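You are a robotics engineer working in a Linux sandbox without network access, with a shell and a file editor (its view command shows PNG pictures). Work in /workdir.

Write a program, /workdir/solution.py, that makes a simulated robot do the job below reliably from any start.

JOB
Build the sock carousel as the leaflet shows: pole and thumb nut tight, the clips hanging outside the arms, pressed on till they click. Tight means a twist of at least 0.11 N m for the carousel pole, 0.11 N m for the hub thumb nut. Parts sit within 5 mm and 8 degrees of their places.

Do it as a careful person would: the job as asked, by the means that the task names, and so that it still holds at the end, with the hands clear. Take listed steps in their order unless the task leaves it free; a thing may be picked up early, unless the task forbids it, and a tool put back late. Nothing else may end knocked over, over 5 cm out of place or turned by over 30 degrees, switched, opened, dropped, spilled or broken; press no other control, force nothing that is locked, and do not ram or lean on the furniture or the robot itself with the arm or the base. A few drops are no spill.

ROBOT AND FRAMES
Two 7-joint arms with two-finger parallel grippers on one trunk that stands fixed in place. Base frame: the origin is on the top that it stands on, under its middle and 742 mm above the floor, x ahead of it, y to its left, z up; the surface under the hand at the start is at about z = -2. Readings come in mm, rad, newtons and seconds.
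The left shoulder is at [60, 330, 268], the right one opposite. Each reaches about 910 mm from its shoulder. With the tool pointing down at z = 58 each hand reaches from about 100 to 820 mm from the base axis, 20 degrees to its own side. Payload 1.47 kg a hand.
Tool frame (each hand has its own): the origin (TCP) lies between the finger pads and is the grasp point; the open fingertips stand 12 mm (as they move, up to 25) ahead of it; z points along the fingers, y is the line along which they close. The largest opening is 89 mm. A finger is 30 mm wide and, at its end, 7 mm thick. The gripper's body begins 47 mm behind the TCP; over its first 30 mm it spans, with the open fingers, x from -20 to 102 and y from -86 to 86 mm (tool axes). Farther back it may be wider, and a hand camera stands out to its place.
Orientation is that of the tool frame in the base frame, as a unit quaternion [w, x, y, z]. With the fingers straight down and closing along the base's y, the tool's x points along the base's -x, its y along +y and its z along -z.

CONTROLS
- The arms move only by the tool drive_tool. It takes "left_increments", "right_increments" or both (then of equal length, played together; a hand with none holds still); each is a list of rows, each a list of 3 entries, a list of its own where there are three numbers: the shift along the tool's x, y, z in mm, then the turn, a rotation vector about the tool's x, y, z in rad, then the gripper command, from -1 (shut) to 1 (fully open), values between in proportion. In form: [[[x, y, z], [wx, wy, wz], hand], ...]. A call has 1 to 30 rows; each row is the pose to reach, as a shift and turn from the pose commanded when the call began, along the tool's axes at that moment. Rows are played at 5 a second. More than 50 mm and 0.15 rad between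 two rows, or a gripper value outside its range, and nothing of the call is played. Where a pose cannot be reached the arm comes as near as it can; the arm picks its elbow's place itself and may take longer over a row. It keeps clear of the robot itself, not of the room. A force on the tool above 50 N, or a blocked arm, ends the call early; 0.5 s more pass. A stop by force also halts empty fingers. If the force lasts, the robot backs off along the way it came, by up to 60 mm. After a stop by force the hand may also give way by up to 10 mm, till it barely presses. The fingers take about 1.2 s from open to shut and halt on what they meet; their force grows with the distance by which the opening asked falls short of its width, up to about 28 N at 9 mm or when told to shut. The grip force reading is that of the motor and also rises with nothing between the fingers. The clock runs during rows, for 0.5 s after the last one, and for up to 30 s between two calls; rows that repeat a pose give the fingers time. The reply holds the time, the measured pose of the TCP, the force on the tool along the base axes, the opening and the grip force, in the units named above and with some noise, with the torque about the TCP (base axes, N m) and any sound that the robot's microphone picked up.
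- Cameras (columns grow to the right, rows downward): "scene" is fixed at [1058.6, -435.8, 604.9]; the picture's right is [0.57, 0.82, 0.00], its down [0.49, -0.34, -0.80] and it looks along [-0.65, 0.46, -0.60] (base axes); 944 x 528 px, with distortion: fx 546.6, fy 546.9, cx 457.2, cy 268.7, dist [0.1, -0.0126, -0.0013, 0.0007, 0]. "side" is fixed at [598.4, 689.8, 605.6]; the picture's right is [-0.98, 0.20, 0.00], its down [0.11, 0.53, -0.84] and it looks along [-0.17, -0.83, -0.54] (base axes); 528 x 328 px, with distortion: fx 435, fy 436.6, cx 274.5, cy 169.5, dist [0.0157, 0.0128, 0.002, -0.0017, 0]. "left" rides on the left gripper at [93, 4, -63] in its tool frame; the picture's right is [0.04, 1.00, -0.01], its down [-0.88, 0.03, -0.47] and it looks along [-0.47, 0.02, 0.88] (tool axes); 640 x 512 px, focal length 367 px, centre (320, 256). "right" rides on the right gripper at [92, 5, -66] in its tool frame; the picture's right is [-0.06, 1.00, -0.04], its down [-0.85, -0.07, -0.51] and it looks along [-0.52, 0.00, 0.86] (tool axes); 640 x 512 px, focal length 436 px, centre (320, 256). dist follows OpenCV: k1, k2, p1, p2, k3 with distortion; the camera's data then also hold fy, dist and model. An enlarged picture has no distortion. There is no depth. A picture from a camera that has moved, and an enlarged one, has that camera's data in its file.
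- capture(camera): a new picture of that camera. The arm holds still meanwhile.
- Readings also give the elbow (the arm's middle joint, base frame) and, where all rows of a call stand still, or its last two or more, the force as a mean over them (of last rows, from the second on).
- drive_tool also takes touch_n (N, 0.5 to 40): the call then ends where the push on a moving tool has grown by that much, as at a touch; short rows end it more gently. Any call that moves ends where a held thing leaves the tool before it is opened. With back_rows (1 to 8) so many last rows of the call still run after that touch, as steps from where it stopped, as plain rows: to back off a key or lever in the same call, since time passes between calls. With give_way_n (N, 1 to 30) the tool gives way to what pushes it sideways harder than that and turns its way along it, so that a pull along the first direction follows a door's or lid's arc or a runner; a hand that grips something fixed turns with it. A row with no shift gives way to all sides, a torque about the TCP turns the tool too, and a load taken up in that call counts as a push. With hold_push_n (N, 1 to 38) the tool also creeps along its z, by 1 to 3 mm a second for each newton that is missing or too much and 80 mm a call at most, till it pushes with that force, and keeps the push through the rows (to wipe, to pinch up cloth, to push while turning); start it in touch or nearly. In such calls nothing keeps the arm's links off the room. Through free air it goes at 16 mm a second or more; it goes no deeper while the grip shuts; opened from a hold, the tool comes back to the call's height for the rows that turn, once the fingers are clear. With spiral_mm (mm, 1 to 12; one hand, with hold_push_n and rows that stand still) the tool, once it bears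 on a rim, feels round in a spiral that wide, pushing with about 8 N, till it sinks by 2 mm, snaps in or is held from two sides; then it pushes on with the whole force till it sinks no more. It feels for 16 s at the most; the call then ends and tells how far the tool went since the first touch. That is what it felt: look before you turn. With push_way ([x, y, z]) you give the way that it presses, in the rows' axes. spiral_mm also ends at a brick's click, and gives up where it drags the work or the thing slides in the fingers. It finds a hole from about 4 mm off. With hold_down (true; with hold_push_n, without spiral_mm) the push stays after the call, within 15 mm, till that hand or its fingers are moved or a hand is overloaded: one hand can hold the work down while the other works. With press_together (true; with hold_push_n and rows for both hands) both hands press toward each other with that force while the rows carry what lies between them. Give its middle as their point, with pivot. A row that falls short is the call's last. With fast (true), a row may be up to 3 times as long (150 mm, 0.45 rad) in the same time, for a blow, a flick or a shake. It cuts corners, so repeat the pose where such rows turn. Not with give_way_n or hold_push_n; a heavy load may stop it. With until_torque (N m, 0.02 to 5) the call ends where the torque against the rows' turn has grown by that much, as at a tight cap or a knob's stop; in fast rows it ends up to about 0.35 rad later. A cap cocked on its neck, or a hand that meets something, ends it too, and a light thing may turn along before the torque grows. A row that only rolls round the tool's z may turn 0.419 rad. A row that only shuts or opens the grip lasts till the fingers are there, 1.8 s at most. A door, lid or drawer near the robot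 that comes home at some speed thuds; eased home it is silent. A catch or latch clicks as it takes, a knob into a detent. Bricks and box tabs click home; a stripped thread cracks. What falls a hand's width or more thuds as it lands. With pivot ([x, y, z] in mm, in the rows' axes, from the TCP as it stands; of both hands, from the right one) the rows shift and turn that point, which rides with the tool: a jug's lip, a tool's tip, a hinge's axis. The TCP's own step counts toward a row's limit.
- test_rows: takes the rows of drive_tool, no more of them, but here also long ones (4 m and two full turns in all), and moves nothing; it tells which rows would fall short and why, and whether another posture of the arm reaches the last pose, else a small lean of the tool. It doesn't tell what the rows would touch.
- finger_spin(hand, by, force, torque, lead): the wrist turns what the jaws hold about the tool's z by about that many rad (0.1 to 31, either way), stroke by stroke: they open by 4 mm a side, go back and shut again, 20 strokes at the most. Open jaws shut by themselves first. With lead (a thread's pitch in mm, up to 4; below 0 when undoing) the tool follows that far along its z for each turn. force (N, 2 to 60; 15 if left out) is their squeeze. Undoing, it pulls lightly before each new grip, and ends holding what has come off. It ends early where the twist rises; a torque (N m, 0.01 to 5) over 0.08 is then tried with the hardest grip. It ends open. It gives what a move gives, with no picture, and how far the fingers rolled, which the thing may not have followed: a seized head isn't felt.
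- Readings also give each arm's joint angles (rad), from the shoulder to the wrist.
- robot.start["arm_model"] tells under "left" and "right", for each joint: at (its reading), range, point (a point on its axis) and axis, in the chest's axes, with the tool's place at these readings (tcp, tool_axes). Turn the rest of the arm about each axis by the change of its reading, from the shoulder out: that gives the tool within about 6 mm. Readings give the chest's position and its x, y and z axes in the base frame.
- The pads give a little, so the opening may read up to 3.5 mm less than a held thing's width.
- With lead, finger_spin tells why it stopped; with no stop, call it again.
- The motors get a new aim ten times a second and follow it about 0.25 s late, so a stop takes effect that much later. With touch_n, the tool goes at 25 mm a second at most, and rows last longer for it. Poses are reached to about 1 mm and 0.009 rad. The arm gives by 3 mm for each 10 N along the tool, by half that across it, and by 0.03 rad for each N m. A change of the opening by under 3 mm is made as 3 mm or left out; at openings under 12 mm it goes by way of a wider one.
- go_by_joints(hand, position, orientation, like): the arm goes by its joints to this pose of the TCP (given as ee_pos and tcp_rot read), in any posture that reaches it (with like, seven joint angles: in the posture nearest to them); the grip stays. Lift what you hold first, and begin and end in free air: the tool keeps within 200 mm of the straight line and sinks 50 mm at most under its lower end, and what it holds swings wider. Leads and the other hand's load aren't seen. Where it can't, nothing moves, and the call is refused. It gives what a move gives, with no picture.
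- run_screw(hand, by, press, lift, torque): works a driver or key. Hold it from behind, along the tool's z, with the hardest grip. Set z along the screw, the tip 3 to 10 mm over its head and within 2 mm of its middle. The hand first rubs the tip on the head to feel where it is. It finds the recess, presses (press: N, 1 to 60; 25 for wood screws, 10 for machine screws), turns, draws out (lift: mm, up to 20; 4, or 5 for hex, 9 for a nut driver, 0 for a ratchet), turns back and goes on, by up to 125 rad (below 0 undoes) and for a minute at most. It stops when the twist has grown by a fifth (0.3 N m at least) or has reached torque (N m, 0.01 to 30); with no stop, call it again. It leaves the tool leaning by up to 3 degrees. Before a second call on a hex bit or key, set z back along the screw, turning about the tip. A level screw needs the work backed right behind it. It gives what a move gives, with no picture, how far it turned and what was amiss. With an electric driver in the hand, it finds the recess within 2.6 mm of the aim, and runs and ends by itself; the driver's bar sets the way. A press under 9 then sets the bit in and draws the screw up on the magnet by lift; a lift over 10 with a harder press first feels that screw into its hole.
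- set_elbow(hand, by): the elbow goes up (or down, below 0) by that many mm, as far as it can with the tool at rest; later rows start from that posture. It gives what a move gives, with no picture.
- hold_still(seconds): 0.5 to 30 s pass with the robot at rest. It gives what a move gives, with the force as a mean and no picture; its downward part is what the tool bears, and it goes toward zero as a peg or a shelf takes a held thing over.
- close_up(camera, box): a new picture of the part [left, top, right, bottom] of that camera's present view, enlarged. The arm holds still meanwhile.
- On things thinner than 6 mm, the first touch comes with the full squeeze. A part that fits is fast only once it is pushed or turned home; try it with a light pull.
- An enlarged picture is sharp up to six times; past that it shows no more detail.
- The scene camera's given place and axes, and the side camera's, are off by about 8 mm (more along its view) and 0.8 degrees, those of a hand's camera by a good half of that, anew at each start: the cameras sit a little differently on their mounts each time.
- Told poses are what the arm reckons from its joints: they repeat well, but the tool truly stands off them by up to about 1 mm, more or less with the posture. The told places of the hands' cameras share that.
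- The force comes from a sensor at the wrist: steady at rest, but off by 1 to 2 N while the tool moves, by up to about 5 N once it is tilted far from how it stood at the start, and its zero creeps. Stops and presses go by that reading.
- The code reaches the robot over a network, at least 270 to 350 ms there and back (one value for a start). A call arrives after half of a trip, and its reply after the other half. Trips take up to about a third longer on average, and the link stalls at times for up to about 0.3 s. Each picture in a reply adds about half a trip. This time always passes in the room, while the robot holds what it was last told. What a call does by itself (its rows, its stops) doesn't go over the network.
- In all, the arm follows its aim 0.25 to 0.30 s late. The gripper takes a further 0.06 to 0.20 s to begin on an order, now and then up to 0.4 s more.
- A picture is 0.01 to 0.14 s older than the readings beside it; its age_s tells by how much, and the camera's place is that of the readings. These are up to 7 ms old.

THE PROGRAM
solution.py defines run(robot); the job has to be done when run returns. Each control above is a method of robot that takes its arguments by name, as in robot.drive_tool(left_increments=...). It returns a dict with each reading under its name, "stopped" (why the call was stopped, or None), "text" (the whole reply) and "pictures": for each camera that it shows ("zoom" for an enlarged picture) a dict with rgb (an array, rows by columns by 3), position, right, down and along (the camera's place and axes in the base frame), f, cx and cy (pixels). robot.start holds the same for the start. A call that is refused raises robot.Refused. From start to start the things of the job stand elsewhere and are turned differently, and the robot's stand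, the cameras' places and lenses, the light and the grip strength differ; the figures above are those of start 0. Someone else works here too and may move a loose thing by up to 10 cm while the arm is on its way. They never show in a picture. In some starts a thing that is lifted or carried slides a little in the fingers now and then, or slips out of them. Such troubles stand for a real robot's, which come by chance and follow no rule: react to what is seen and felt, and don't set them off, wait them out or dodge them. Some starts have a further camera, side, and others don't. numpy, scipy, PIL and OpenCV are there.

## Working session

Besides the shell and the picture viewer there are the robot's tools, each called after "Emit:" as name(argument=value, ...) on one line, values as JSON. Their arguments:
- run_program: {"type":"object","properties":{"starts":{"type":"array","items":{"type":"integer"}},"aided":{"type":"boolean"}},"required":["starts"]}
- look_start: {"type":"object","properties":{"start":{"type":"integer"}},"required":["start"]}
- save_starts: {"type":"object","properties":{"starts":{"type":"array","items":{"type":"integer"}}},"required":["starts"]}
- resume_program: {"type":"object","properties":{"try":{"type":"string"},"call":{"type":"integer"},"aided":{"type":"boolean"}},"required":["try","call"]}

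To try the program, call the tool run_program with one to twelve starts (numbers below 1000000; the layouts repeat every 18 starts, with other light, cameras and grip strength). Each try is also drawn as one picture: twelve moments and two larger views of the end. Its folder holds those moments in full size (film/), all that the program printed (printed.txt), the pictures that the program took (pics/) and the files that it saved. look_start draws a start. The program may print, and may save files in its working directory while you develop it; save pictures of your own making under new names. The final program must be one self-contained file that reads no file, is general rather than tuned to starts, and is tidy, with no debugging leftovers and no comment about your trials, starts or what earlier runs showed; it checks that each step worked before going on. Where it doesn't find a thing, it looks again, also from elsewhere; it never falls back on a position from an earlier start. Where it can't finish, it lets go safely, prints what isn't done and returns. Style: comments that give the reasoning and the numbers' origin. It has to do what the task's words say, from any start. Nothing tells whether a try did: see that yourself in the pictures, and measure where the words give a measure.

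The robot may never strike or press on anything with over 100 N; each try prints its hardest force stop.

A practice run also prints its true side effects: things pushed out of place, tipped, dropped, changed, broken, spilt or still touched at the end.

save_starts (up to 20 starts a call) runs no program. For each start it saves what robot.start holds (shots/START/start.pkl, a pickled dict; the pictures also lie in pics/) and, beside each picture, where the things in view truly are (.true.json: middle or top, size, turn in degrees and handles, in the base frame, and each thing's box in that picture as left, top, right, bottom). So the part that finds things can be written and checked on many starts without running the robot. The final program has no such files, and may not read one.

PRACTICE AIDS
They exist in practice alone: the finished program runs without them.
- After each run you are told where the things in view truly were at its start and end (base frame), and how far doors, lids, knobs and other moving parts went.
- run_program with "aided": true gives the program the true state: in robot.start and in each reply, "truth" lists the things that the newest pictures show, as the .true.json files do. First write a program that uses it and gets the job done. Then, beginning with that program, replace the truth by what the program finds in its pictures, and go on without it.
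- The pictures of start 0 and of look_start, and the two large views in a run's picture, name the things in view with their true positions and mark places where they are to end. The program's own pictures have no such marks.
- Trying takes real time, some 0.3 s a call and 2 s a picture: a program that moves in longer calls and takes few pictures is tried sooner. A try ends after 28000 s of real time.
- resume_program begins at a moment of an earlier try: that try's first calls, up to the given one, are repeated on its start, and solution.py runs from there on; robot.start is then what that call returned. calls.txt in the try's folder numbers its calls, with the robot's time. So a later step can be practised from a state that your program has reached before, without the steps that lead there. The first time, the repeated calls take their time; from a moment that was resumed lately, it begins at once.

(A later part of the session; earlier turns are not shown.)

```bash
cd /workdir && wc -l src/*.py && cat mk.sh && cat src/m_join.py src/n_build.py
```

```text
   100 src/a_geom.py
   100 src/b_solids.py
   147 src/c_kin.py
    80 src/d_view.py
   199 src/e_fit.py
    67 src/e_spot.py
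   163 src/f_parts.py
    55 src/g_scene.py
   319 src/h_hand.py
   119 src/i_grasp.py
   290 src/j_survey.py
   332 src/k_look.py
   231 src/l_handle.py
   248 src/m_join.py
   148 src/n_build.py
  2598 total
#!/bin/sh
# usage: mk.sh SECONDS files...   (practice build with a wall-clock watchdog)
S=$1; shift
cat "$@" > /workdir/solution.py
cat >> /workdir/solution.py <<EOT


_run = run
def run(robot):
    import threading, os, sys, _thread, time, faulthandler
    def dog():
        time.sleep($S); print('WATCHDOG'); _thread.interrupt_main()
        time.sleep(60); os._exit(1)
    threading.Thread(target=dog, daemon=True).start()
    try:
        _run(robot)
    except KeyboardInterrupt:
        import traceback; traceback.print_exc(file=sys.stdout)
EOT
python3 -m py_compile /workdir/solution.py
# --------------------------------------------------------------------------
# Putting a part on, and making it fast.
# --------------------------------------------------------------------------

FIRM = 38.0         # N; push fits take up to about 35 N, and the robot stops itself at 50 N
TIGHT = 0.18        # N m; the job's 0.11 with a good margin, far from stripping a thread
ENOUGH = 0.115      # N m; and the nut's twist later passes through the pole's thread too

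# Where to try for the way in, in steps of a joint's capture: along the hand camera's line of sight, which is
# the least sure, and across it. Each row follows a new look, since a miss may move the hub or the part.
TRIES = [[(0, 0)], [(0, 0), (1, 0), (-1, 0)], [(0, 0), (0, 1), (0, -1)], [(1, 1), (-1, -1), (1, -1), (-1, 1)],
         [(2, 0), (-2, 0), (3, 0), (-3, 0)], [(0, 2), (0, -2), (2, 1), (-2, -1), (2, -1), (-2, 1)]]


def clicked(hand):
    return "snap" in hand.heard or "click" in hand.heard


def yielding(hand, lean=0.0):
    """The shift that takes the sideways force off, or all but lean times the push. The base stands loose and
    tips at 3.5 N sideways at the hub's height, and the arm yields about 0.25 mm to a newton."""
    force = hand.force - hand.zero
    return shift(*0.25 * (force + lean * force[2])[:2])


def push(hand, floor, limit, arm=None):
    """Lowers the tool step by step until it bears with limit N, is down to the height floor, or something clicks.
    arm is the pose of the carousel's arm if the push is on its end."""
    start = hand.T
    for _ in range(45):
        load, aside = (hand.force - hand.zero)[2], yielding(hand)
        note('    .', hand.T[2, 3] - floor, hand.force - hand.zero, (hand.T - start)[:3, 3] @ (np.eye(4) if arm is None else arm)[:3, :2])
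        if load > limit or hand.T[2, 3] < floor or clicked(hand):
            return
        if arm is not None:
            # The pin lies 38 mm outside the base's rim and 225 mm over it: a push that leans in by 0.16 points
            # at the rim and can't tip the carousel. Sideways the arm swings in its socket, so keep it straight.
            astray = np.clip((hand.T - start)[:3, 3] @ arm[:3, 1], -1.5, 1.5)
            aside = shift(*-0.2 * astray * arm[:2, 1]) @ yielding(hand, -0.16 * arm[:3, 0])
        # Against something firm the push grows by 1.5 to 3 N for each millimetre.
        down = np.clip((limit - load) / 2 + 0.5, 1.2, 3)
        if hand.slide(shift(z=-down) @ aside @ hand.aim, bearing=True)["stopped"]:
            return


def ease(hand):
    """Takes the push off without leaving the spot."""
    hand.slide(hand.T, 5, bearing=True)


def seated_tool(hand):
    """The tool's pose at which the held part is down on its seat."""
    return levelled(hand.load.parent.T @ hand.load.seat) @ inv(hand.hold)


def arrive(hand):
    """Brings the part high over a free seat. Tells whether it is held so that it can go on one."""
    scene, part = hand.scene, hand.load
    for _ in range(4):
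        found = seat_stations(hand, part, [grasp_now(hand)])
        if not found:
            return False
        note('put', part.kind.name, found[0].cost, 'tool z', found[0].tool[:3, 2], 'q', found[0].q)
        part.parent, part.seat = free_seats(scene, part.kind)[0][found[0].target]
        approach(found[0], shift(z=JOINTS[part.kind.name].entry + HOVER) @ found[0].tool)
        line_up(hand)
        if close_to(seated_tool(hand), found[0].tool, 6, 0.15):
            return True
    raise Trouble(f"the {part.kind.name} and its seat don't keep still")


def feel_in(hand, tries):
    """Lines the part up close over its seat and lowers it. Where it lands on a rim, it is raised
    and tried a little aside. Tells whether it is in."""
    joint, scale = JOINTS[hand.load.kind.name], hand.scene.scale
    height = joint.entry * scale
    for _ in range(3):
        tool = seated_tool(hand)
        hand.slide(shift(z=height + 6) @ tool, 10)
        if not line_up(hand):
            hand.slide(shift(z=HOVER) @ hand.aim, 10)
            raise Trouble(f"the {hand.load.kind.name} can't be made out in the fingers")
        if close_to(tool, seated_tool(hand), 2.5, 0.1):
            break
        # The hub has spun or the part has slid, so the way to the seat may no longer be free.
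        if not close_to(tool, seated_tool(hand), 10, 0.2):
            hand.slide(shift(z=HOVER) @ hand.aim, 10)
            if not arrive(hand):
                raise Trouble(f"the {hand.load.kind.name} can no longer go on")
    tool = seated_tool(hand)
    axes = frame(tool[:3, 3], EZ, (tool @ (hand.mount - hand.hold))[:3, 3])[:3, :2] * joint.capture
    for offset in tries:
        for over in (3.5, 2):
            hand.slide(shift(*axes @ offset + (height + over) * EZ) @ tool)
        hand.tare()
        push(hand, tool[2, 3] + 0.5, joint.feel)
        height = hand.T[2, 3] - tool[2, 3]
        note('  try', offset, 'H', height, 'of', joint.entry * scale, hand.force - hand.zero, 'at', (hand.T - tool)[:3, 3] @ axes / joint.capture)
        if height < joint.inside * scale:
            return True
        ease(hand)
        hand.slide(shift(z=3) @ hand.aim)
    hand.slide(shift(z=joint.entry * scale + 3 - height) @ hand.aim, 10)
    return False


def press_clip(hand):
    """Presses the held clip on its pin, and by it swings the arm into the middle of its socket's play."""
    arm = hand.load.parent
    # The arm's end gives by 5 mm under the full push, and it follows the tool back.
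    push(hand, seated_tool(hand)[2, 3] - 8, FIRM - 3, arm.T)
    note('  on clip H', hand.T[2, 3] - seated_tool(hand)[2, 3], hand.force - hand.zero, hand.heard)
    for _ in range(3):
        ease(hand)
        note('    eased', hand.T[2, 3] - seated_tool(hand)[2, 3], hand.force - hand.zero)
    spot, straight = hand.aim, levelled(arm.parent.T @ arm.seat)
    if not clicked(hand):
        # Beside the pin it would fall once it is let go. On the pin, it resists a light pull outward.
        hand.slide(shift(*3 * straight[:2, 0], 1) @ spot, bearing=True)
        note('  tug', (hand.zero - hand.force) @ straight[:3, :3])
        if (hand.zero - hand.force) @ straight[:3, 0] < 1:
            hand.slide(shift(z=HOVER) @ hand.aim, 10)
            raise Trouble("the clip is not on its pin")
    swing = azimuth(apply(inv(straight), (spot @ hand.hold)[:3, 3]))
    hand.slide(straight @ turn(EZ, -np.clip(swing, -0.1, 0.1)) @ inv(straight) @ spot, 2, bearing=True)
    note('  straightened', swing / DEG, (hand.force - hand.zero) @ straight[:3, :3])
    arm.T = straight


def put_on(hand):
    """Carries the part to a free seat and sets it on; or passes it on, if it isn't held right for that."""
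    part, name = hand.load, hand.load.kind.name
    check_hold(hand, [look_at_load(hand)])
    if not arrive(hand):
        hand_over(hand, hand)
        return
    if not any(feel_in(hand, tries) for tries in TRIES):
        hand.slide(shift(z=HOVER) @ hand.aim, 10)
        raise Trouble(f"the {name} does not find its way on")
    if name == "arm":
        # Half way in, the peg holds the arm; a harder push would swing it in the fingers.
        push(hand, seated_tool(hand)[2, 3] + 7, 16)
    if name == "clip":
        press_clip(hand)
    note('  set', name, 'H', hand.T[2, 3] - seated_tool(hand)[2, 3], hand.force - hand.zero, hand.heard)
    ease(hand)
    let_go(hand, "fast" if name in ("hub", "cover") or (name == "clip" and clicked(hand)) else "set")


def from_above(hand, part, T, width, play, rolls):
    """The stations for fingers that point straight down, with their tips at T."""
    grasps = [Grasp(shift(z=tip_reach(width)) @ turn(EX, np.pi) @ turn(EZ, roll * DEG), width, 0) for roll in rolls]
    found = stations(hand, grasps, [T], hand.scene.solids(hand.scene.built()), LIFT, play)
    if not found:
        raise Trouble(f"the hand can't get over the {part.kind.name}")
    return found


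def press_home(hand, part):
    """Presses an arm or a clip down with the shut fingers, over its peg or pin."""
    scale, seat = hand.scene.scale, levelled(part.parent.T @ part.seat)
    if part.kind.name == "arm":
        # 7 mm out from the peg, the 30 mm wide fingers still cover it and miss the spindle.
        station, arm = from_above(hand, part, seat @ shift(7, 0, 10 * scale), 0, 0, (0, 180))[0], None
    else:
        station, arm = from_above(hand, part, seat @ shift(z=13 * scale), 0, 0, (90, 270))[0], seat
    hand.jaws(0)
    approach(station, shift(z=LIFT) @ station.tool)
    for over in (12, 4):
        hand.slide(shift(z=np.clip((part.T - seat)[2, 3], 0, 16) + over) @ station.tool, 15)
    hand.tare()
    push(hand, station.tool[2, 3] - 8, FIRM, arm)
    note('  pressed', part.kind.name, 'H', hand.T[2, 3] - station.tool[2, 3], hand.force - hand.zero, hand.heard)
    firm = clicked(hand) or (hand.force - hand.zero)[2] > FIRM
    ease(hand)
    hand.slide(shift(z=LIFT) @ hand.aim, 15)
    if not firm:
        raise Trouble(f"the fingers missed the {part.kind.name}")
    part.state = "fast"


def screw_tight(hand, part):
    """Takes the pole or the nut from above, runs it down its thread and tightens it."""
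    measure_carousel(hand)
    scale, seat = hand.scene.scale, levelled(part.parent.T @ part.seat)
    # The pole is taken by the top 11 mm of its thick part, which keeps the spindle off the palm.
    width, tips = np.multiply((18, 158.5) if part.kind.name == "pole" else (30, 6), scale)
    found = from_above(hand, part, shift(z=(part.T - seat)[2, 3] + tips) @ seat, width, 24, range(0, 360, 30))
    # The wrist needs room to roll the way that tightens.
    forward = np.sign(hand.chain.axis[6] @ hand.chain.tool[:3, 2])
    station = min(found, key=lambda s: s.cost + abs(s.q[6] * forward + 1.6))
    hand.jaws(station.opening)
    approach(station, shift(z=LIFT + 30) @ station.tool)
    hand.slide(shift(z=15) @ station.tool, 10, touch_n=5)
    hand.slide(station.tool, 5, touch_n=5)
    posture, tight, wandered = hand.q, False, False

    def roll_back():
        # In two halves, since the shortest way round might lead past the wrist's stop.
        half = hand.aim @ turn(EZ, forward * (posture[6] - hand.q[6]) / 2)
        return not any(hand.slide(T)["stopped"] for T in (half, pose(station.tool[:3, :3], hand.T[:3, 3])))

    # The nut takes seven turns of its 1.25 mm thread, and one call makes two and a half.
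    for _ in range(7 if close_to(hand.T, station.tool, 3, 0.1) else 0):
        stopped = hand.call("finger_spin", hand=hand.name, by=16, force=20, torque=0.08, lead=1.25)["stopped"]
        note('  spin', stopped, (hand.T - station.tool)[:3, 3], 'dq', *(hand.q - posture)[:6], 'q7', posture[6], hand.q[6])
        hand.take_aim()
        hand.jaws(width + PLAY)
        # Stroke by stroke the elbow may wander toward the furniture; then the hand leaves and comes anew.
        wandered = np.abs(hand.q - posture)[:4].max() > 0.45
        if wandered or norm((hand.T - station.tool)[:2, 3]) > 4:
            break
        if stopped:
            tight = roll_back() and tighten(hand, width)
            if tight or not roll_back():
                break
    hand.slide(shift(z=LIFT + 30) @ hand.aim, 15)
    if tight:
        part.state = "fast"
    elif not wandered:
        raise Trouble(f"the {part.kind.name} does not come tight")


def tighten(hand, width):
    """Turns on in small steps until the twist, read at rest, is TIGHT, or else for as long as
    the fingers take to slip, as they do on the thin pole. Tells whether the twist was ENOUGH."""
    hand.still(3)
    hand.tare()
    idle, twists = hand.torque[2], []
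    hand.jaws(0)
    if hand.gap < width - 4.5:
        hand.jaws(width + PLAY)
        return False
    # By its own weight the base holds little more than the twist that is asked, so press it down.
    push(hand, hand.T[2, 3] - 3, 8)
    for _ in range(18):
        stopped = hand.slide(yielding(hand) @ hand.aim @ turn(EZ, 0.07), bearing=True)["stopped"]
        twists.append(hand.torque[2] - idle)
        # Single readings scatter by 0.03 N m.
        twist = np.median(twists[-5:])
        if stopped or (twist > TIGHT and len(twists) > 4):
            break
    note('    twist', ' '.join('%.2f' % t for t in twists), hand.force - hand.zero)
    ease(hand)
    hand.jaws(width + PLAY)
    return twist > ENOUGH


# --------------------------------------------------------------------------
# The job.
# --------------------------------------------------------------------------

def stands_safe(scene, clip):
    """Whether a clip lies flat, sits on one of the rail's pegs (38 mm apart),
    or stands on its leg with its head at the rail's edge (at y = -49)."""
    x, y, z = (inv(scene.board) @ clip.T)[:3, 3] / scene.scale
    return z < 36 or -61 < y < -49.5 or (abs(y + 41) < 3 and abs(wrap(x - 130, 38)) < 5)


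def steady(hand, clip):
    """A clip that hangs on the rail beside the pegs creeps off it and topples, right at the
    table's edge. This stands it on its leg, with its head leaning on the rail's side."""
    scene = hand.scene
    clip.tries += 1
    inspect(hand, clip)
    if stands_safe(scene, clip):
        return
    x = np.clip((inv(scene.board) @ clip.T)[0, 3] / scene.scale, 120, 330)
    # Its weight lies over the foot's inner edge, so with a lean of 3 degrees it can only fall against the rail.
    goal = scene.board @ shift(*np.multiply((x, -58, 43), scene.scale)) @ turn(EZ, -90 * DEG) @ turn(EY, -3 * DEG)
    solids = scene.solids([clip])
    for batch in batches(clip.kind) if close_to(clip.T, goal, 26, 0.6) else ():
        grasps = [station.grasp for station in best_of_each(stations(hand, batch, [goal], solids, 0))]
        for station in stations(hand, grasps, [clip.T], solids, 0)[:1]:
            seize(station, clip)
            for T in (shift(z=3) @ clip.T, shift(z=6) @ goal, goal):
                hand.slide(T @ inv(hand.hold), 3, touch_n=5)
            let_go(hand, "loose")
            inspect(hand, clip)
            note('  steadied', stands_safe(scene, clip), (inv(scene.board) @ clip.T)[:3, 3] / scene.scale)
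            return
    raise Trouble("a clip can't be steadied")


def prepare(hand):
    """Steadies the clips, and brings in what lies at the very end of the arm's reach.
    There the forearm comes in low, and later on the carousel would stand in its way."""
    scene = hand.scene
    for step in range(24):
        busy = [each for each in (hand, hand.other) if each.load is not None]
        missing = [name for name in ("cover", "nut", "clip") if scene.lacks(name) and scene.sought is None]
        shaky = [clip for clip in scene.having("clip") if clip.tries < 2 and not stands_safe(scene, clip)]
        far = [part for name in ("arm", "cover", "nut") for part in scene.having(name)
               if part.tries < 2 and norm((part.middle - hand.chain.shoulder)[:2]) > 780]
        try:
            if busy:
                set_down(busy[0], elsewhere=True)
            elif step > 18 or not (shaky or missing or far):
                return
            elif shaky:
                steady(hand, shaky[0])
            elif missing:
                search(hand, missing[0], False)
            else:
                pick_up(hand, far[0])
        except (Trouble, hand.robot.Refused) as trouble:
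            print(f"Setback: {trouble}.")
    raise Trouble("a part can't be laid down")


def advance(hand, name, setbacks):
    """Takes the next step toward one more fitted part of this kind, from however things stand."""
    scene = hand.scene
    if scene.having(name, "fast"):
        measure_carousel(hand)
    elif scene.having(name, "set"):
        (screw_tight if name in ("pole", "nut") else press_home)(hand, scene.having(name, "set")[0])
    elif hand.load is not None:
        put_on(hand)
    elif hand.other.load is not None:
        hand_over(hand.other, hand)
    elif scene.having(name, "loose") and (scene.sought == name or not scene.lacks(name)):
        pick_up(hand, next_part(hand, name))
    else:
        search(hand, name, setbacks > 2)


def recover(hand):
    """After a setback: looks at the carousel again. A held part that keeps making trouble is laid down, to be taken anew."""
    for each in (hand, hand.other):
        if each.load is not None:
            each.load.tries += 1
            if each.load.tries % 3 == 0:
                set_down(each)
    hand.other.rest()
    measure_carousel(hand)


def add_part(hand, name):
    """Fits one more part of this kind. A part takes about six steps; twelve setbacks with one are the limit."""
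    wanted, setbacks, upset = len(hand.scene.having(name, "fitted")) + 1, 0, False
    for _ in range(70):
        try:
            if upset:
                recover(hand)
            else:
                advance(hand, name, setbacks)
            upset = False
        except (Trouble, hand.robot.Refused) as trouble:
            print(f"Setback: {trouble}.")
            setbacks, upset = setbacks + 1, True
            if setbacks > 12:
                raise
        if len(hand.scene.having(name, "fitted")) >= wanted:
            return
    raise Trouble(f"the {name} gets no nearer to its place")


def build(hand):
    scene = hand.scene
    for attempt in range(3):
        try:
            hand = survey(hand)
            measure_carousel(hand)
            break
        except Trouble as trouble:
            print(f"Setback: {trouble}.")
            if attempt == 2:
                raise
    prepare(hand)
    for name in JOINTS:
        while len(scene.having(name, "fitted")) < scene.kinds[name].count:
            add_part(hand, name)
            note('== done', name, CLOCK())
    # Pressing on the arms' ends may have worked a thread loose, and a twist on the nut tries both.
    scene.having("nut")[0].state = "set"
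    add_part(hand, "nut")


def run(robot):
    scene = Scene()
    right, left = Hand(robot, "right", scene), Hand(robot, "left", scene)
    right.other, left.other = left, right
    try:
        build(right)
        print("The carousel is built.")
    except (Trouble, robot.Refused) as trouble:
        counts = {name: scene.kinds[name].count - len(scene.having(name, "fitted")) for name in JOINTS}
        print(f"Not finished: {trouble}. Not fitted:", ", ".join(f"{n} x {name}" for name, n in counts.items() if n))
    for hand in (right, left):
        try:
            if hand.load is not None:
                set_down(hand)
            hand.rest()
        except (Trouble, robot.Refused) as trouble:
            print(f"The {hand.name} hand stays where it is: {trouble}.")
```

```bash
cd /workdir && cat src/k_look.py
```

```text
# --------------------------------------------------------------------------
# How the parts go together, and close looks at them.
# --------------------------------------------------------------------------

# In the leaflet's order. parent: the kind that a part goes on. seats: its places there.
# entry: how high over its seat it first meets the parent. inside: the height under which it is
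# surely in and not on the rim. feel: the push (N) that finding the way in may take; only the arms'
# pegs are a tight fit. capture: how far apart tries may lie without missing the way in.
Joint = namedtuple("Joint", "parent seats entry inside feel capture")
JOINTS = {"pole": Joint("base", [shift(z=25.8)], 14.1, 7.5, 3.0, 1.7),
          "hub": Joint("pole", [shift(z=169.5)], 53.5, 3.0, 3.0, 1.1),
          "arm": Joint("hub", [turn(EZ, k * np.pi / 3) @ shift(18, 0, 20) for k in range(6)], 16.0, 12.5, 9.0, 0.9),
          "cover": Joint("pole", [shift(z=199.5)], 23.5, 3.0, 3.0, 0.9),
          "nut": Joint("pole", [shift(z=210.7)], 12.3, 10.7, 3.0, 1.1),
          "clip": Joint("arm", [shift(88, 0, 10)], 7.0, 4.0, 4.0, 0.9)}


def levelled(T):
    return frame(T[:3, 3], EZ, T[:3, 0])


def free_seats(scene, kind):
    """The places that are still open to a part of this kind: (parent, seat), and their upright poses."""
    joint, seats = JOINTS[kind.name], []
    for parent, seat in itertools.product(scene.having(joint.parent, "fitted"), joint.seats):
        seat = pose(seat[:3, :3], seat[:3, 3] * scene.scale)
        if not any(part.parent is parent and norm((part.seat - seat)[:3, 3]) < 1 for part in scene.built()):
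            seats += [(parent, twin) for twin in kind.twins(seat)]
    return seats, [levelled(parent.T @ seat) for parent, seat in seats]


def misfit(kind, seat, T):
    """How high a part at T stands over the seat, how far its middle is aside, and by what angle it is askew."""
    off = inv(seat) @ T
    return (off[2, 3], norm((apply(off, kind.shape.middle) - kind.shape.middle)[:2]),
            np.arccos(min(off[2, 2], 1)) if kind.round else apart(seat, T)[1])


def on_seat(kind, seat, T):
    height, aside, angle = misfit(kind, seat, T)
    return -6 < height < JOINTS[kind.name].entry + 3 and aside < 10 and angle < 15 * DEG


def adopt(scene, kind, T):
    """If T is on a free seat, adds a part there. Tells whether it was."""
    for (parent, seat), goal in zip(*free_seats(scene, kind)):
        if on_seat(kind, goal, T):
            # The hub and the cover need no more than their weight to go home.
            part = Part(kind, T, "fast" if kind.name in ("hub", "cover") else "set")
            part.parent, part.seat = parent, seat
            scene.parts.append(part)
            note('adopted', kind.name, misfit(kind, goal, T))
            return True
    return False


def close_views(hand, point, radius, without, nearest=230):
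    """Three enlarged pictures of a point, from as near as the arm gets."""
    views = []
    for distance in (nearest, 340, 480):
        if len(views) < 3:
            views += hand.look_round(point, distance, 3 - len(views), 55, radius, without)
    if len(views) < 2:
        raise Trouble("the camera can't get a view")
    return views


def inspect(hand, part):
    """Measures a part that lies loose, and may have been moved; or that is in the other
    hand, and may have swung between its pads. A loose one that isn't there is struck off."""
    scene, kind = hand.scene, part.kind
    others, radius = scene.solids([part]), kind.shape.size / 2 + 14
    views = close_views(hand, part.middle, radius, [part])
    guesses = [part.T] + [shift(*3 * way) @ part.T for way in (*np.eye(3), *-np.eye(3))]
    if part.state == "loose":
        guesses += [T for _, T in recognise(kind, views, scene.table, part.middle, radius, 3, 0.4, others)
                    if vacant(scene, kind, T, [part])]
    else:
        pads = hand.other.T @ shift(z=tip_reach(hand.other.gap) - 6)
        guesses += [pads @ shift(x) @ turn(EY, angle * DEG) @ inv(pads) @ part.T for x in (-5, 0, 5) for angle in range(-40, 41, 8)]
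    _, T = right_way_up(kind, views, best_fit(views, kind.shape, guesses, 3, 0.4, others)[1], 0.4, others)
    # Each of the arm's postures has a small error of its own, so the cameras may give a little.
    T = fit(views, kind.shape, T, 1.2, 0.3, (3, 3, 3, 0.1, 0.1, 0.1), others, dict.fromkeys(views, 0.3))
    sure = support(views, kind.shape, T, 0.4, others)
    note('inspect', kind.name, len(views), sure, 'moved', *apart(T, part.T), apply(T, kind.shape.middle), 'up', T[2, 2], LOOK(views, kind, T))
    if sure > kind.proof:
        part.T = T
        return
    if part.state == "loose":
        scene.strike_off(part)
    raise Trouble(f"the {kind.name} is not where it was")


def search(hand, name, thorough):
    """Looks for a missing part: round where it was last seen, along the board, on the carousel, and all round."""
    scene, views, known = hand.scene, [], len(hand.scene.having(name))
    hand.other.rest()
    if scene.lost:
        point = np.append(scene.lost[-1].middle[:2], scene.table + 20)
        views += hand.look_round(point, 380, 5, 65)
        if not thorough:
            find_parts(scene, views, point, 200, scene.table, 0.1)
    if scene.lacks(name):
        views += tour(hand)
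        if not thorough:
            find_parts(scene, views, scene.board[:3, 3], 500, scene.table, 0.1)
    for hub in scene.having("hub", "fitted") if scene.lacks(name) else ():
        find_parts(scene, hand.look_round(hub.middle, 300, 4, 55), hub.middle, 150, hub.middle[2] + 10, 0.1)
    if scene.lacks(name):
        views += tour(hand, [(-430, 30), (-380, 300), (-130, 430), (130, 430), (400, 300), (500, 30), (250, -120), (-50, -120)],
                      430, 78)
        find_parts(scene, views, scene.board[:3, 3], 700, scene.table)
    scene.sought = name
    if len(scene.having(name)) == known and not scene.having(name, "loose"):
        raise Trouble(f"a missing {name} is nowhere to be seen")


def turns_with_hub(part):
    return part.kind.name in ("hub", "arm", "clip")


def carousel_terms(scene, views, place, hiding=()):
    """The fitted parts in each of the views, for align; place(part, x) is a part's pose."""
    return [(view, part.kind.shape, lambda x, part=part: place(part, x), [*scene.solids([part]), *hiding])
            for part in scene.parts if part.state == "fitted" for view in views]


def agreement(scene, views, hiding=()):
    """The share of the fitted parts' edges that the views bear out."""
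    counts = [edge_counts(views, part.kind.shape, part.T, 0.6, [*scene.solids([part]), *hiding])
              for part in scene.parts if part.state == "fitted"]
    return sum(met for met, _ in counts) / max(sum(total for _, total in counts if total > 8), 8)


def refit_carousel(scene, views, sigma, first, slack=None, hiding=()):
    """Fits the carousel as a whole: it may have shifted, and the hub with all that it carries may have turned and rocked."""
    pivot = shift(*(scene.having("hub", "fitted") + scene.built())[0].middle)

    def place(part, x):
        return pivot @ pose(rot(x[3:] * turns_with_hub(part)), x[:3]) @ inv(pivot) @ part.T

    x = align(carousel_terms(scene, views, place, hiding), sigma, narrowing(first, 0.35), slack)
    for part in scene.built():
        part.T = place(part, x)
    note('  refit', x[:3], x[3:] / DEG, [agreement(scene, [view], hiding) for view in views])


def find_turn(scene, views, hiding=()):
    """Finds how far the hub has spun, to 2 degrees, from its sockets and from where arms stand out."""
    for hub in scene.having("hub", "fitted"):
        riders, angles = [part for part in scene.built() if turns_with_hub(part)], np.arange(0, 360, 2) * DEG
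        spins = [shift(*hub.middle) @ turn(EZ, angle) @ shift(*-hub.middle) for angle in angles]
        others, arms = [*scene.solids(riders), *hiding], scene.having("arm", "fast", "fitted")

        def evidence(part, count, within, cover):
            # Chance alone bears out up to 0.4 of the edges.
            return [np.dot(edge_counts(views, part.kind.shape, S @ part.T, within, others + cover), (1, -0.4)) for S in spins[:count]]

        score = np.tile(evidence(hub, 30, 0.8, []), 6) * (len(arms) < 4) - 6 * np.sqrt(np.abs(wrap(angles)))
        first = evidence(arms[0], 180, 1.3, hub.solids()) if arms else None
        for arm in arms:
            score += np.roll(first, round((azimuth(arms[0].seat[:, 3]) - azimuth(arm.seat[:, 3])) / angles[1]))
        note('  turn', wrap(angles[score.argmax()]) / DEG, score.max() - np.sort(score[np.abs(wrap(angles - angles[score.argmax()])) > 0.1])[-1])
        for part in riders:
            part.T = spins[score.argmax()] @ part.T


def find_carousel(hand, views):
    """Fits the carousel to the hand's views. Tells whether they agree with it."""
    scene = hand.scene
    # A pole that has just come is all that shows up there.
    if scene.having("pole", "set", "fast"):
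        return True
    before = [(part, part.T) for part in scene.built()]
    for first in (3, 7):
        if first > 3 or not scene.having("nut", "fitted"):
            find_turn(scene, views)
        refit_carousel(scene, views, (5, 5, 1, 0.03, 0.03, 0.2), first)
        if agreement(scene, views) > (0.4 if first > 3 else 0.5):
            return True
    for part, T in before:
        part.T = T
    return False


def swing_arms(scene, views):
    """An arm has some play in its socket, which makes millimetres at its pin."""
    for arm in scene.having("arm", "fitted"):
        clips = [part for part in scene.built() if part.parent is arm]
        guesses = [arm.parent.T @ arm.seat @ turn(EZ, angle * DEG) for angle in range(-8, 9, 2)]
        sure, T = best_fit(views, arm.kind.shape, guesses, 1.8, 0.5, scene.solids([arm]), (0.3, 1, 1, FIXED, 0.02, 0.02), True)
        note('  swing', sure, azimuth((inv(guesses[4]) @ T)[:, 0]) / DEG, apply(inv(arm.T) @ T, 85 * EX) - 85 * EX)
        if sure > 0.35:
            arm.T = T
        for clip in clips:
            if clip.state == "fitted":
                clip.T = arm.T @ clip.seat


def measure_carousel(hand):
    """Measures where the carousel stands now, and checks the part that came last."""
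    scene, (base,), built = hand.scene, hand.scene.having("base"), hand.scene.built()
    # Only the clips need the arms' far ends in the picture.
    wide = bool(scene.having("nut", "fast", "fitted") + scene.having("clip", "fitted"))
    for attempt in range(2):
        top = np.append(base.T[:2, 3], max(s.high[2] for part in built for s in part.solids()) - 30)
        views = close_views(hand, top, 135 if wide else 70, built, 270 if wide else 230)
        if find_carousel(hand, views):
            break
        if attempt:
            raise Trouble("the carousel is not as it was")
        # It has been shifted by more than a fit bridges, so look for its base from higher up.
        move = shift(*(find_base(scene, hand.look_round(base.T[:3, 3], 480, 4, 55, without=built)) - base.T)[:3, 3])
        for part in built:
            part.T = move @ part.T
    if wide:
        swing_arms(scene, views)
    for part in built:
        if part.state != "fitted":
            check_seat(scene, views, part)
    # A part that has gone missing may have stayed on a seat.
    for kind in (scene.kinds[name] for name in JOINTS if scene.lacks(name)):
        for seat in free_seats(scene, kind)[1][::len(kind.twins(np.eye(4)))]:
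            sure, T = fit_on_seat(kind, views, seat, scene.solids())
            if sure > kind.proof + 0.1 and scene.lacks(kind.name):
                adopt(scene, kind, T)
    # Keep the fixed cameras true to the top of the carousel as it grows.
    for watcher in scene.watchers if not wide and all(part.state == "fitted" for part in built) else ():
        view = watcher.snap(top, 80, hand)
        refit_carousel(scene, [view], [FIXED] * 6, 4, {view: 1.5})
        note('  watcher', view.eye - watcher.whole.eye, agreement(scene, [view]), LOOK([view], built[-1].kind, built[-1].T))
        if agreement(scene, [view]) > 0.45:
            watcher.whole.T = view.T


def fit_on_seat(kind, views, seat, others, likely=()):
    """The support and the pose of a part that is somewhere on its way down to the seat."""
    entry = JOINTS[kind.name].entry
    guesses = [*likely] + [shift(z=z) @ seat for z in np.linspace(0, entry, int(entry / 4) + 2)]
    if kind.name == "hub":
        guesses += [seat @ turn(EZ, angle * DEG) for angle in (15, 30, 45)]
    if kind.name == "arm":
        guesses += [seat @ turn(EZ, angle * DEG) for angle in (-4, 4)]
    if kind.name == "pole":
        # Until it is screwed on, it leans by a few degrees.
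        guesses += [shift(z=4) @ seat @ turn(heading(angle * DEG), lean * DEG) for angle in range(0, 360, 45) for lean in (1.5, 4)]
    return best_fit(views, kind.shape, guesses, 3, 0.5, others, (3, 3, 3, 0.05, 0.05, 0.1), True)


def check_seat(scene, views, part):
    """Sees whether a part is down in its place, still stands high on it, or isn't there."""
    kind, seat = part.kind, part.parent.T @ part.seat
    sure, T = fit_on_seat(kind, views, seat, scene.solids([part]), [part.T])
    height, aside, angle = misfit(kind, seat, T)
    note('  seat', kind.name, part.state, sure, 'H', height, 'aside', aside, 'angle', angle / DEG, LOOK(views, kind, T))
    if sure < 0.8 * kind.proof or not on_seat(kind, seat, T):
        scene.strike_off(part)
        raise Trouble(f"the {kind.name} is not on its seat")
    part.T = T
    if part.state == "fast":
        # Within the 5 mm and 8 degrees that the job allows. The shiny pole's height is the least sure.
        if height > (4.5 if kind.name == "pole" else 2.5) or aside > 5 or angle > 7 * DEG:
            part.state = "loose" if kind.name in ("hub", "cover") else "set"
            raise Trouble(f"the {kind.name} is not right down")
        part.state, part.T = "fitted", frame(seat[:3, 3], EZ, T[:3, 0]) if kind.round else seat
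        if kind.round:
            refit_carousel(scene, views, (5, 5, 1, 0.03, 0.03, 0.2), 2)


def look_at_load(hand):
    shape = hand.load.kind.shape
    return hand.snap(apply(hand.T @ hand.hold, shape.middle), shape.size / 2 + 18)


def check_hold(hand, views, slack=None):
    """Sees how the part sits in the fingers. The pads fix it across the jaws, but it may have slid or
    swung between them. The first of the views is the hand's own. With slack, the cameras are held
    to the carousel, so that the part is measured against that. Returns the pictures' support."""
    kind, others, before = hand.load.kind, hand.scene.solids(), hand.T @ hand.hold
    pads, end = apply(hand.T, (tip_reach(hand.gap) - 6) * EZ), before[:3, 3]
    sight = unit(end - views[0].eye)
    pads = frame(pads, np.cross(np.cross(hand.T[:3, 1], sight), hand.T[:3, 1]), np.cross(hand.T[:3, 1], sight))
    # A shift along the line of sight or a swing toward the camera shows only from another side.
    second = any(norm(np.cross(sight, unit(end - view.eye))) > 0.35 and len(kind.shape.visible(view, before, others)[0]) > 14
                 for view in views[1:])
    small = (0.6, 0.6, 0.6, 0.01, 0.02, 0.01) if second else (0.6, 0.6, 0.04, 0.005, 0.001, 0.005)

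    def fitted(guess, first, sigma, anchors=()):
        def place(x):
            return nudged(pads, x) @ inv(pads) @ guess

        terms = [(view, kind.shape, place, others) for view in views]
        T = place(align([*terms, *anchors], sigma, narrowing(first, 0.3), slack if anchors else None))
        met, total = edge_counts(views, kind.shape, T, 0.35, others)
        # Of poses that fit alike, the one that has moved least is the likeliest.
        return met / total - 0.004 * norm(apply(T - before, kind.shape.core)).mean(), total - met, T

    def best_about(guess, angles):
        return max((fitted(pads @ shift(x, 0, z) @ turn(EY, angle * DEG) @ inv(pads) @ guess, 3.5, (4, 0.6, 4, 0.01, 0.16, 0.01))
                    for x, z in ((0, 0), (5, 0), (-5, 0), (0, 5), (0, -5)) for angle in angles), key=lambda found: found[0])

    sure, missed, T = fitted(before, 1.8, small)
    slid = best_about(before, (0, -10, 10))
    if sure < 0.25 and slid[0] < 0.5:
        slid = best_about(best_about(before, range(-70, 71, 10))[2], (0, -5, 5))
    has_slid = slid[0] > max(sure + (0.07 if second else 0.25), 0.4) and slid[1] < missed - (2 if second else 8)
    note('  hold', kind.name, len(views), int(second), sure, int(missed), (inv(hand.T) @ T - hand.hold)[:3, 3], apart(T, before)[1] / DEG, 'SLID' if has_slid else 'slid', slid[0], int(slid[1]), (inv(hand.T) @ slid[2] - hand.hold)[:3, 3], apart(slid[2], before)[1] / DEG)
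    if has_slid:
        sure, _, T = slid
    if slack:
        hiding = placed(kind.solids, T)
        sure, _, T = fitted(T, 1.0, small, carousel_terms(hand.scene, views, lambda part, x: part.T, hiding))
    note('  held', sure, (inv(hand.T) @ T - hand.hold)[:3, 3], apart(T, before)[1] / DEG, LOOK(views, kind, T))
    # Against a background of its own colour the part can't be made out; then it is taken to sit as it did.
    if sure > 0.3:
        hand.hold = inv(hand.T) @ T
    return sure


def line_up(hand):
    """Measures the held part and the carousel in the same pictures, so that the cameras'
    and the arm's errors cancel. Tells whether the part showed more than by chance."""
    scene, hiding = hand.scene, hand.load_solids()
    own, point = look_at_load(hand), (hand.T @ hand.hold)[:3, 3] - 10 * EZ
    slack = {own: 0.3, **{watcher.snap(point, 75, hand): 1.0 for watcher in scene.watchers}}
    if not scene.having("nut", "fitted"):
        find_turn(scene, list(slack), hiding)
    refit_carousel(scene, list(slack), (FIXED, FIXED, FIXED, 0.003, 0.003, 0.03), 2.5, slack, hiding)
    slack = {view: give for view, give in slack.items() if view is own or agreement(scene, [view], hiding) > 0.35}
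    return check_hold(hand, list(slack), slack) > 0.14
```

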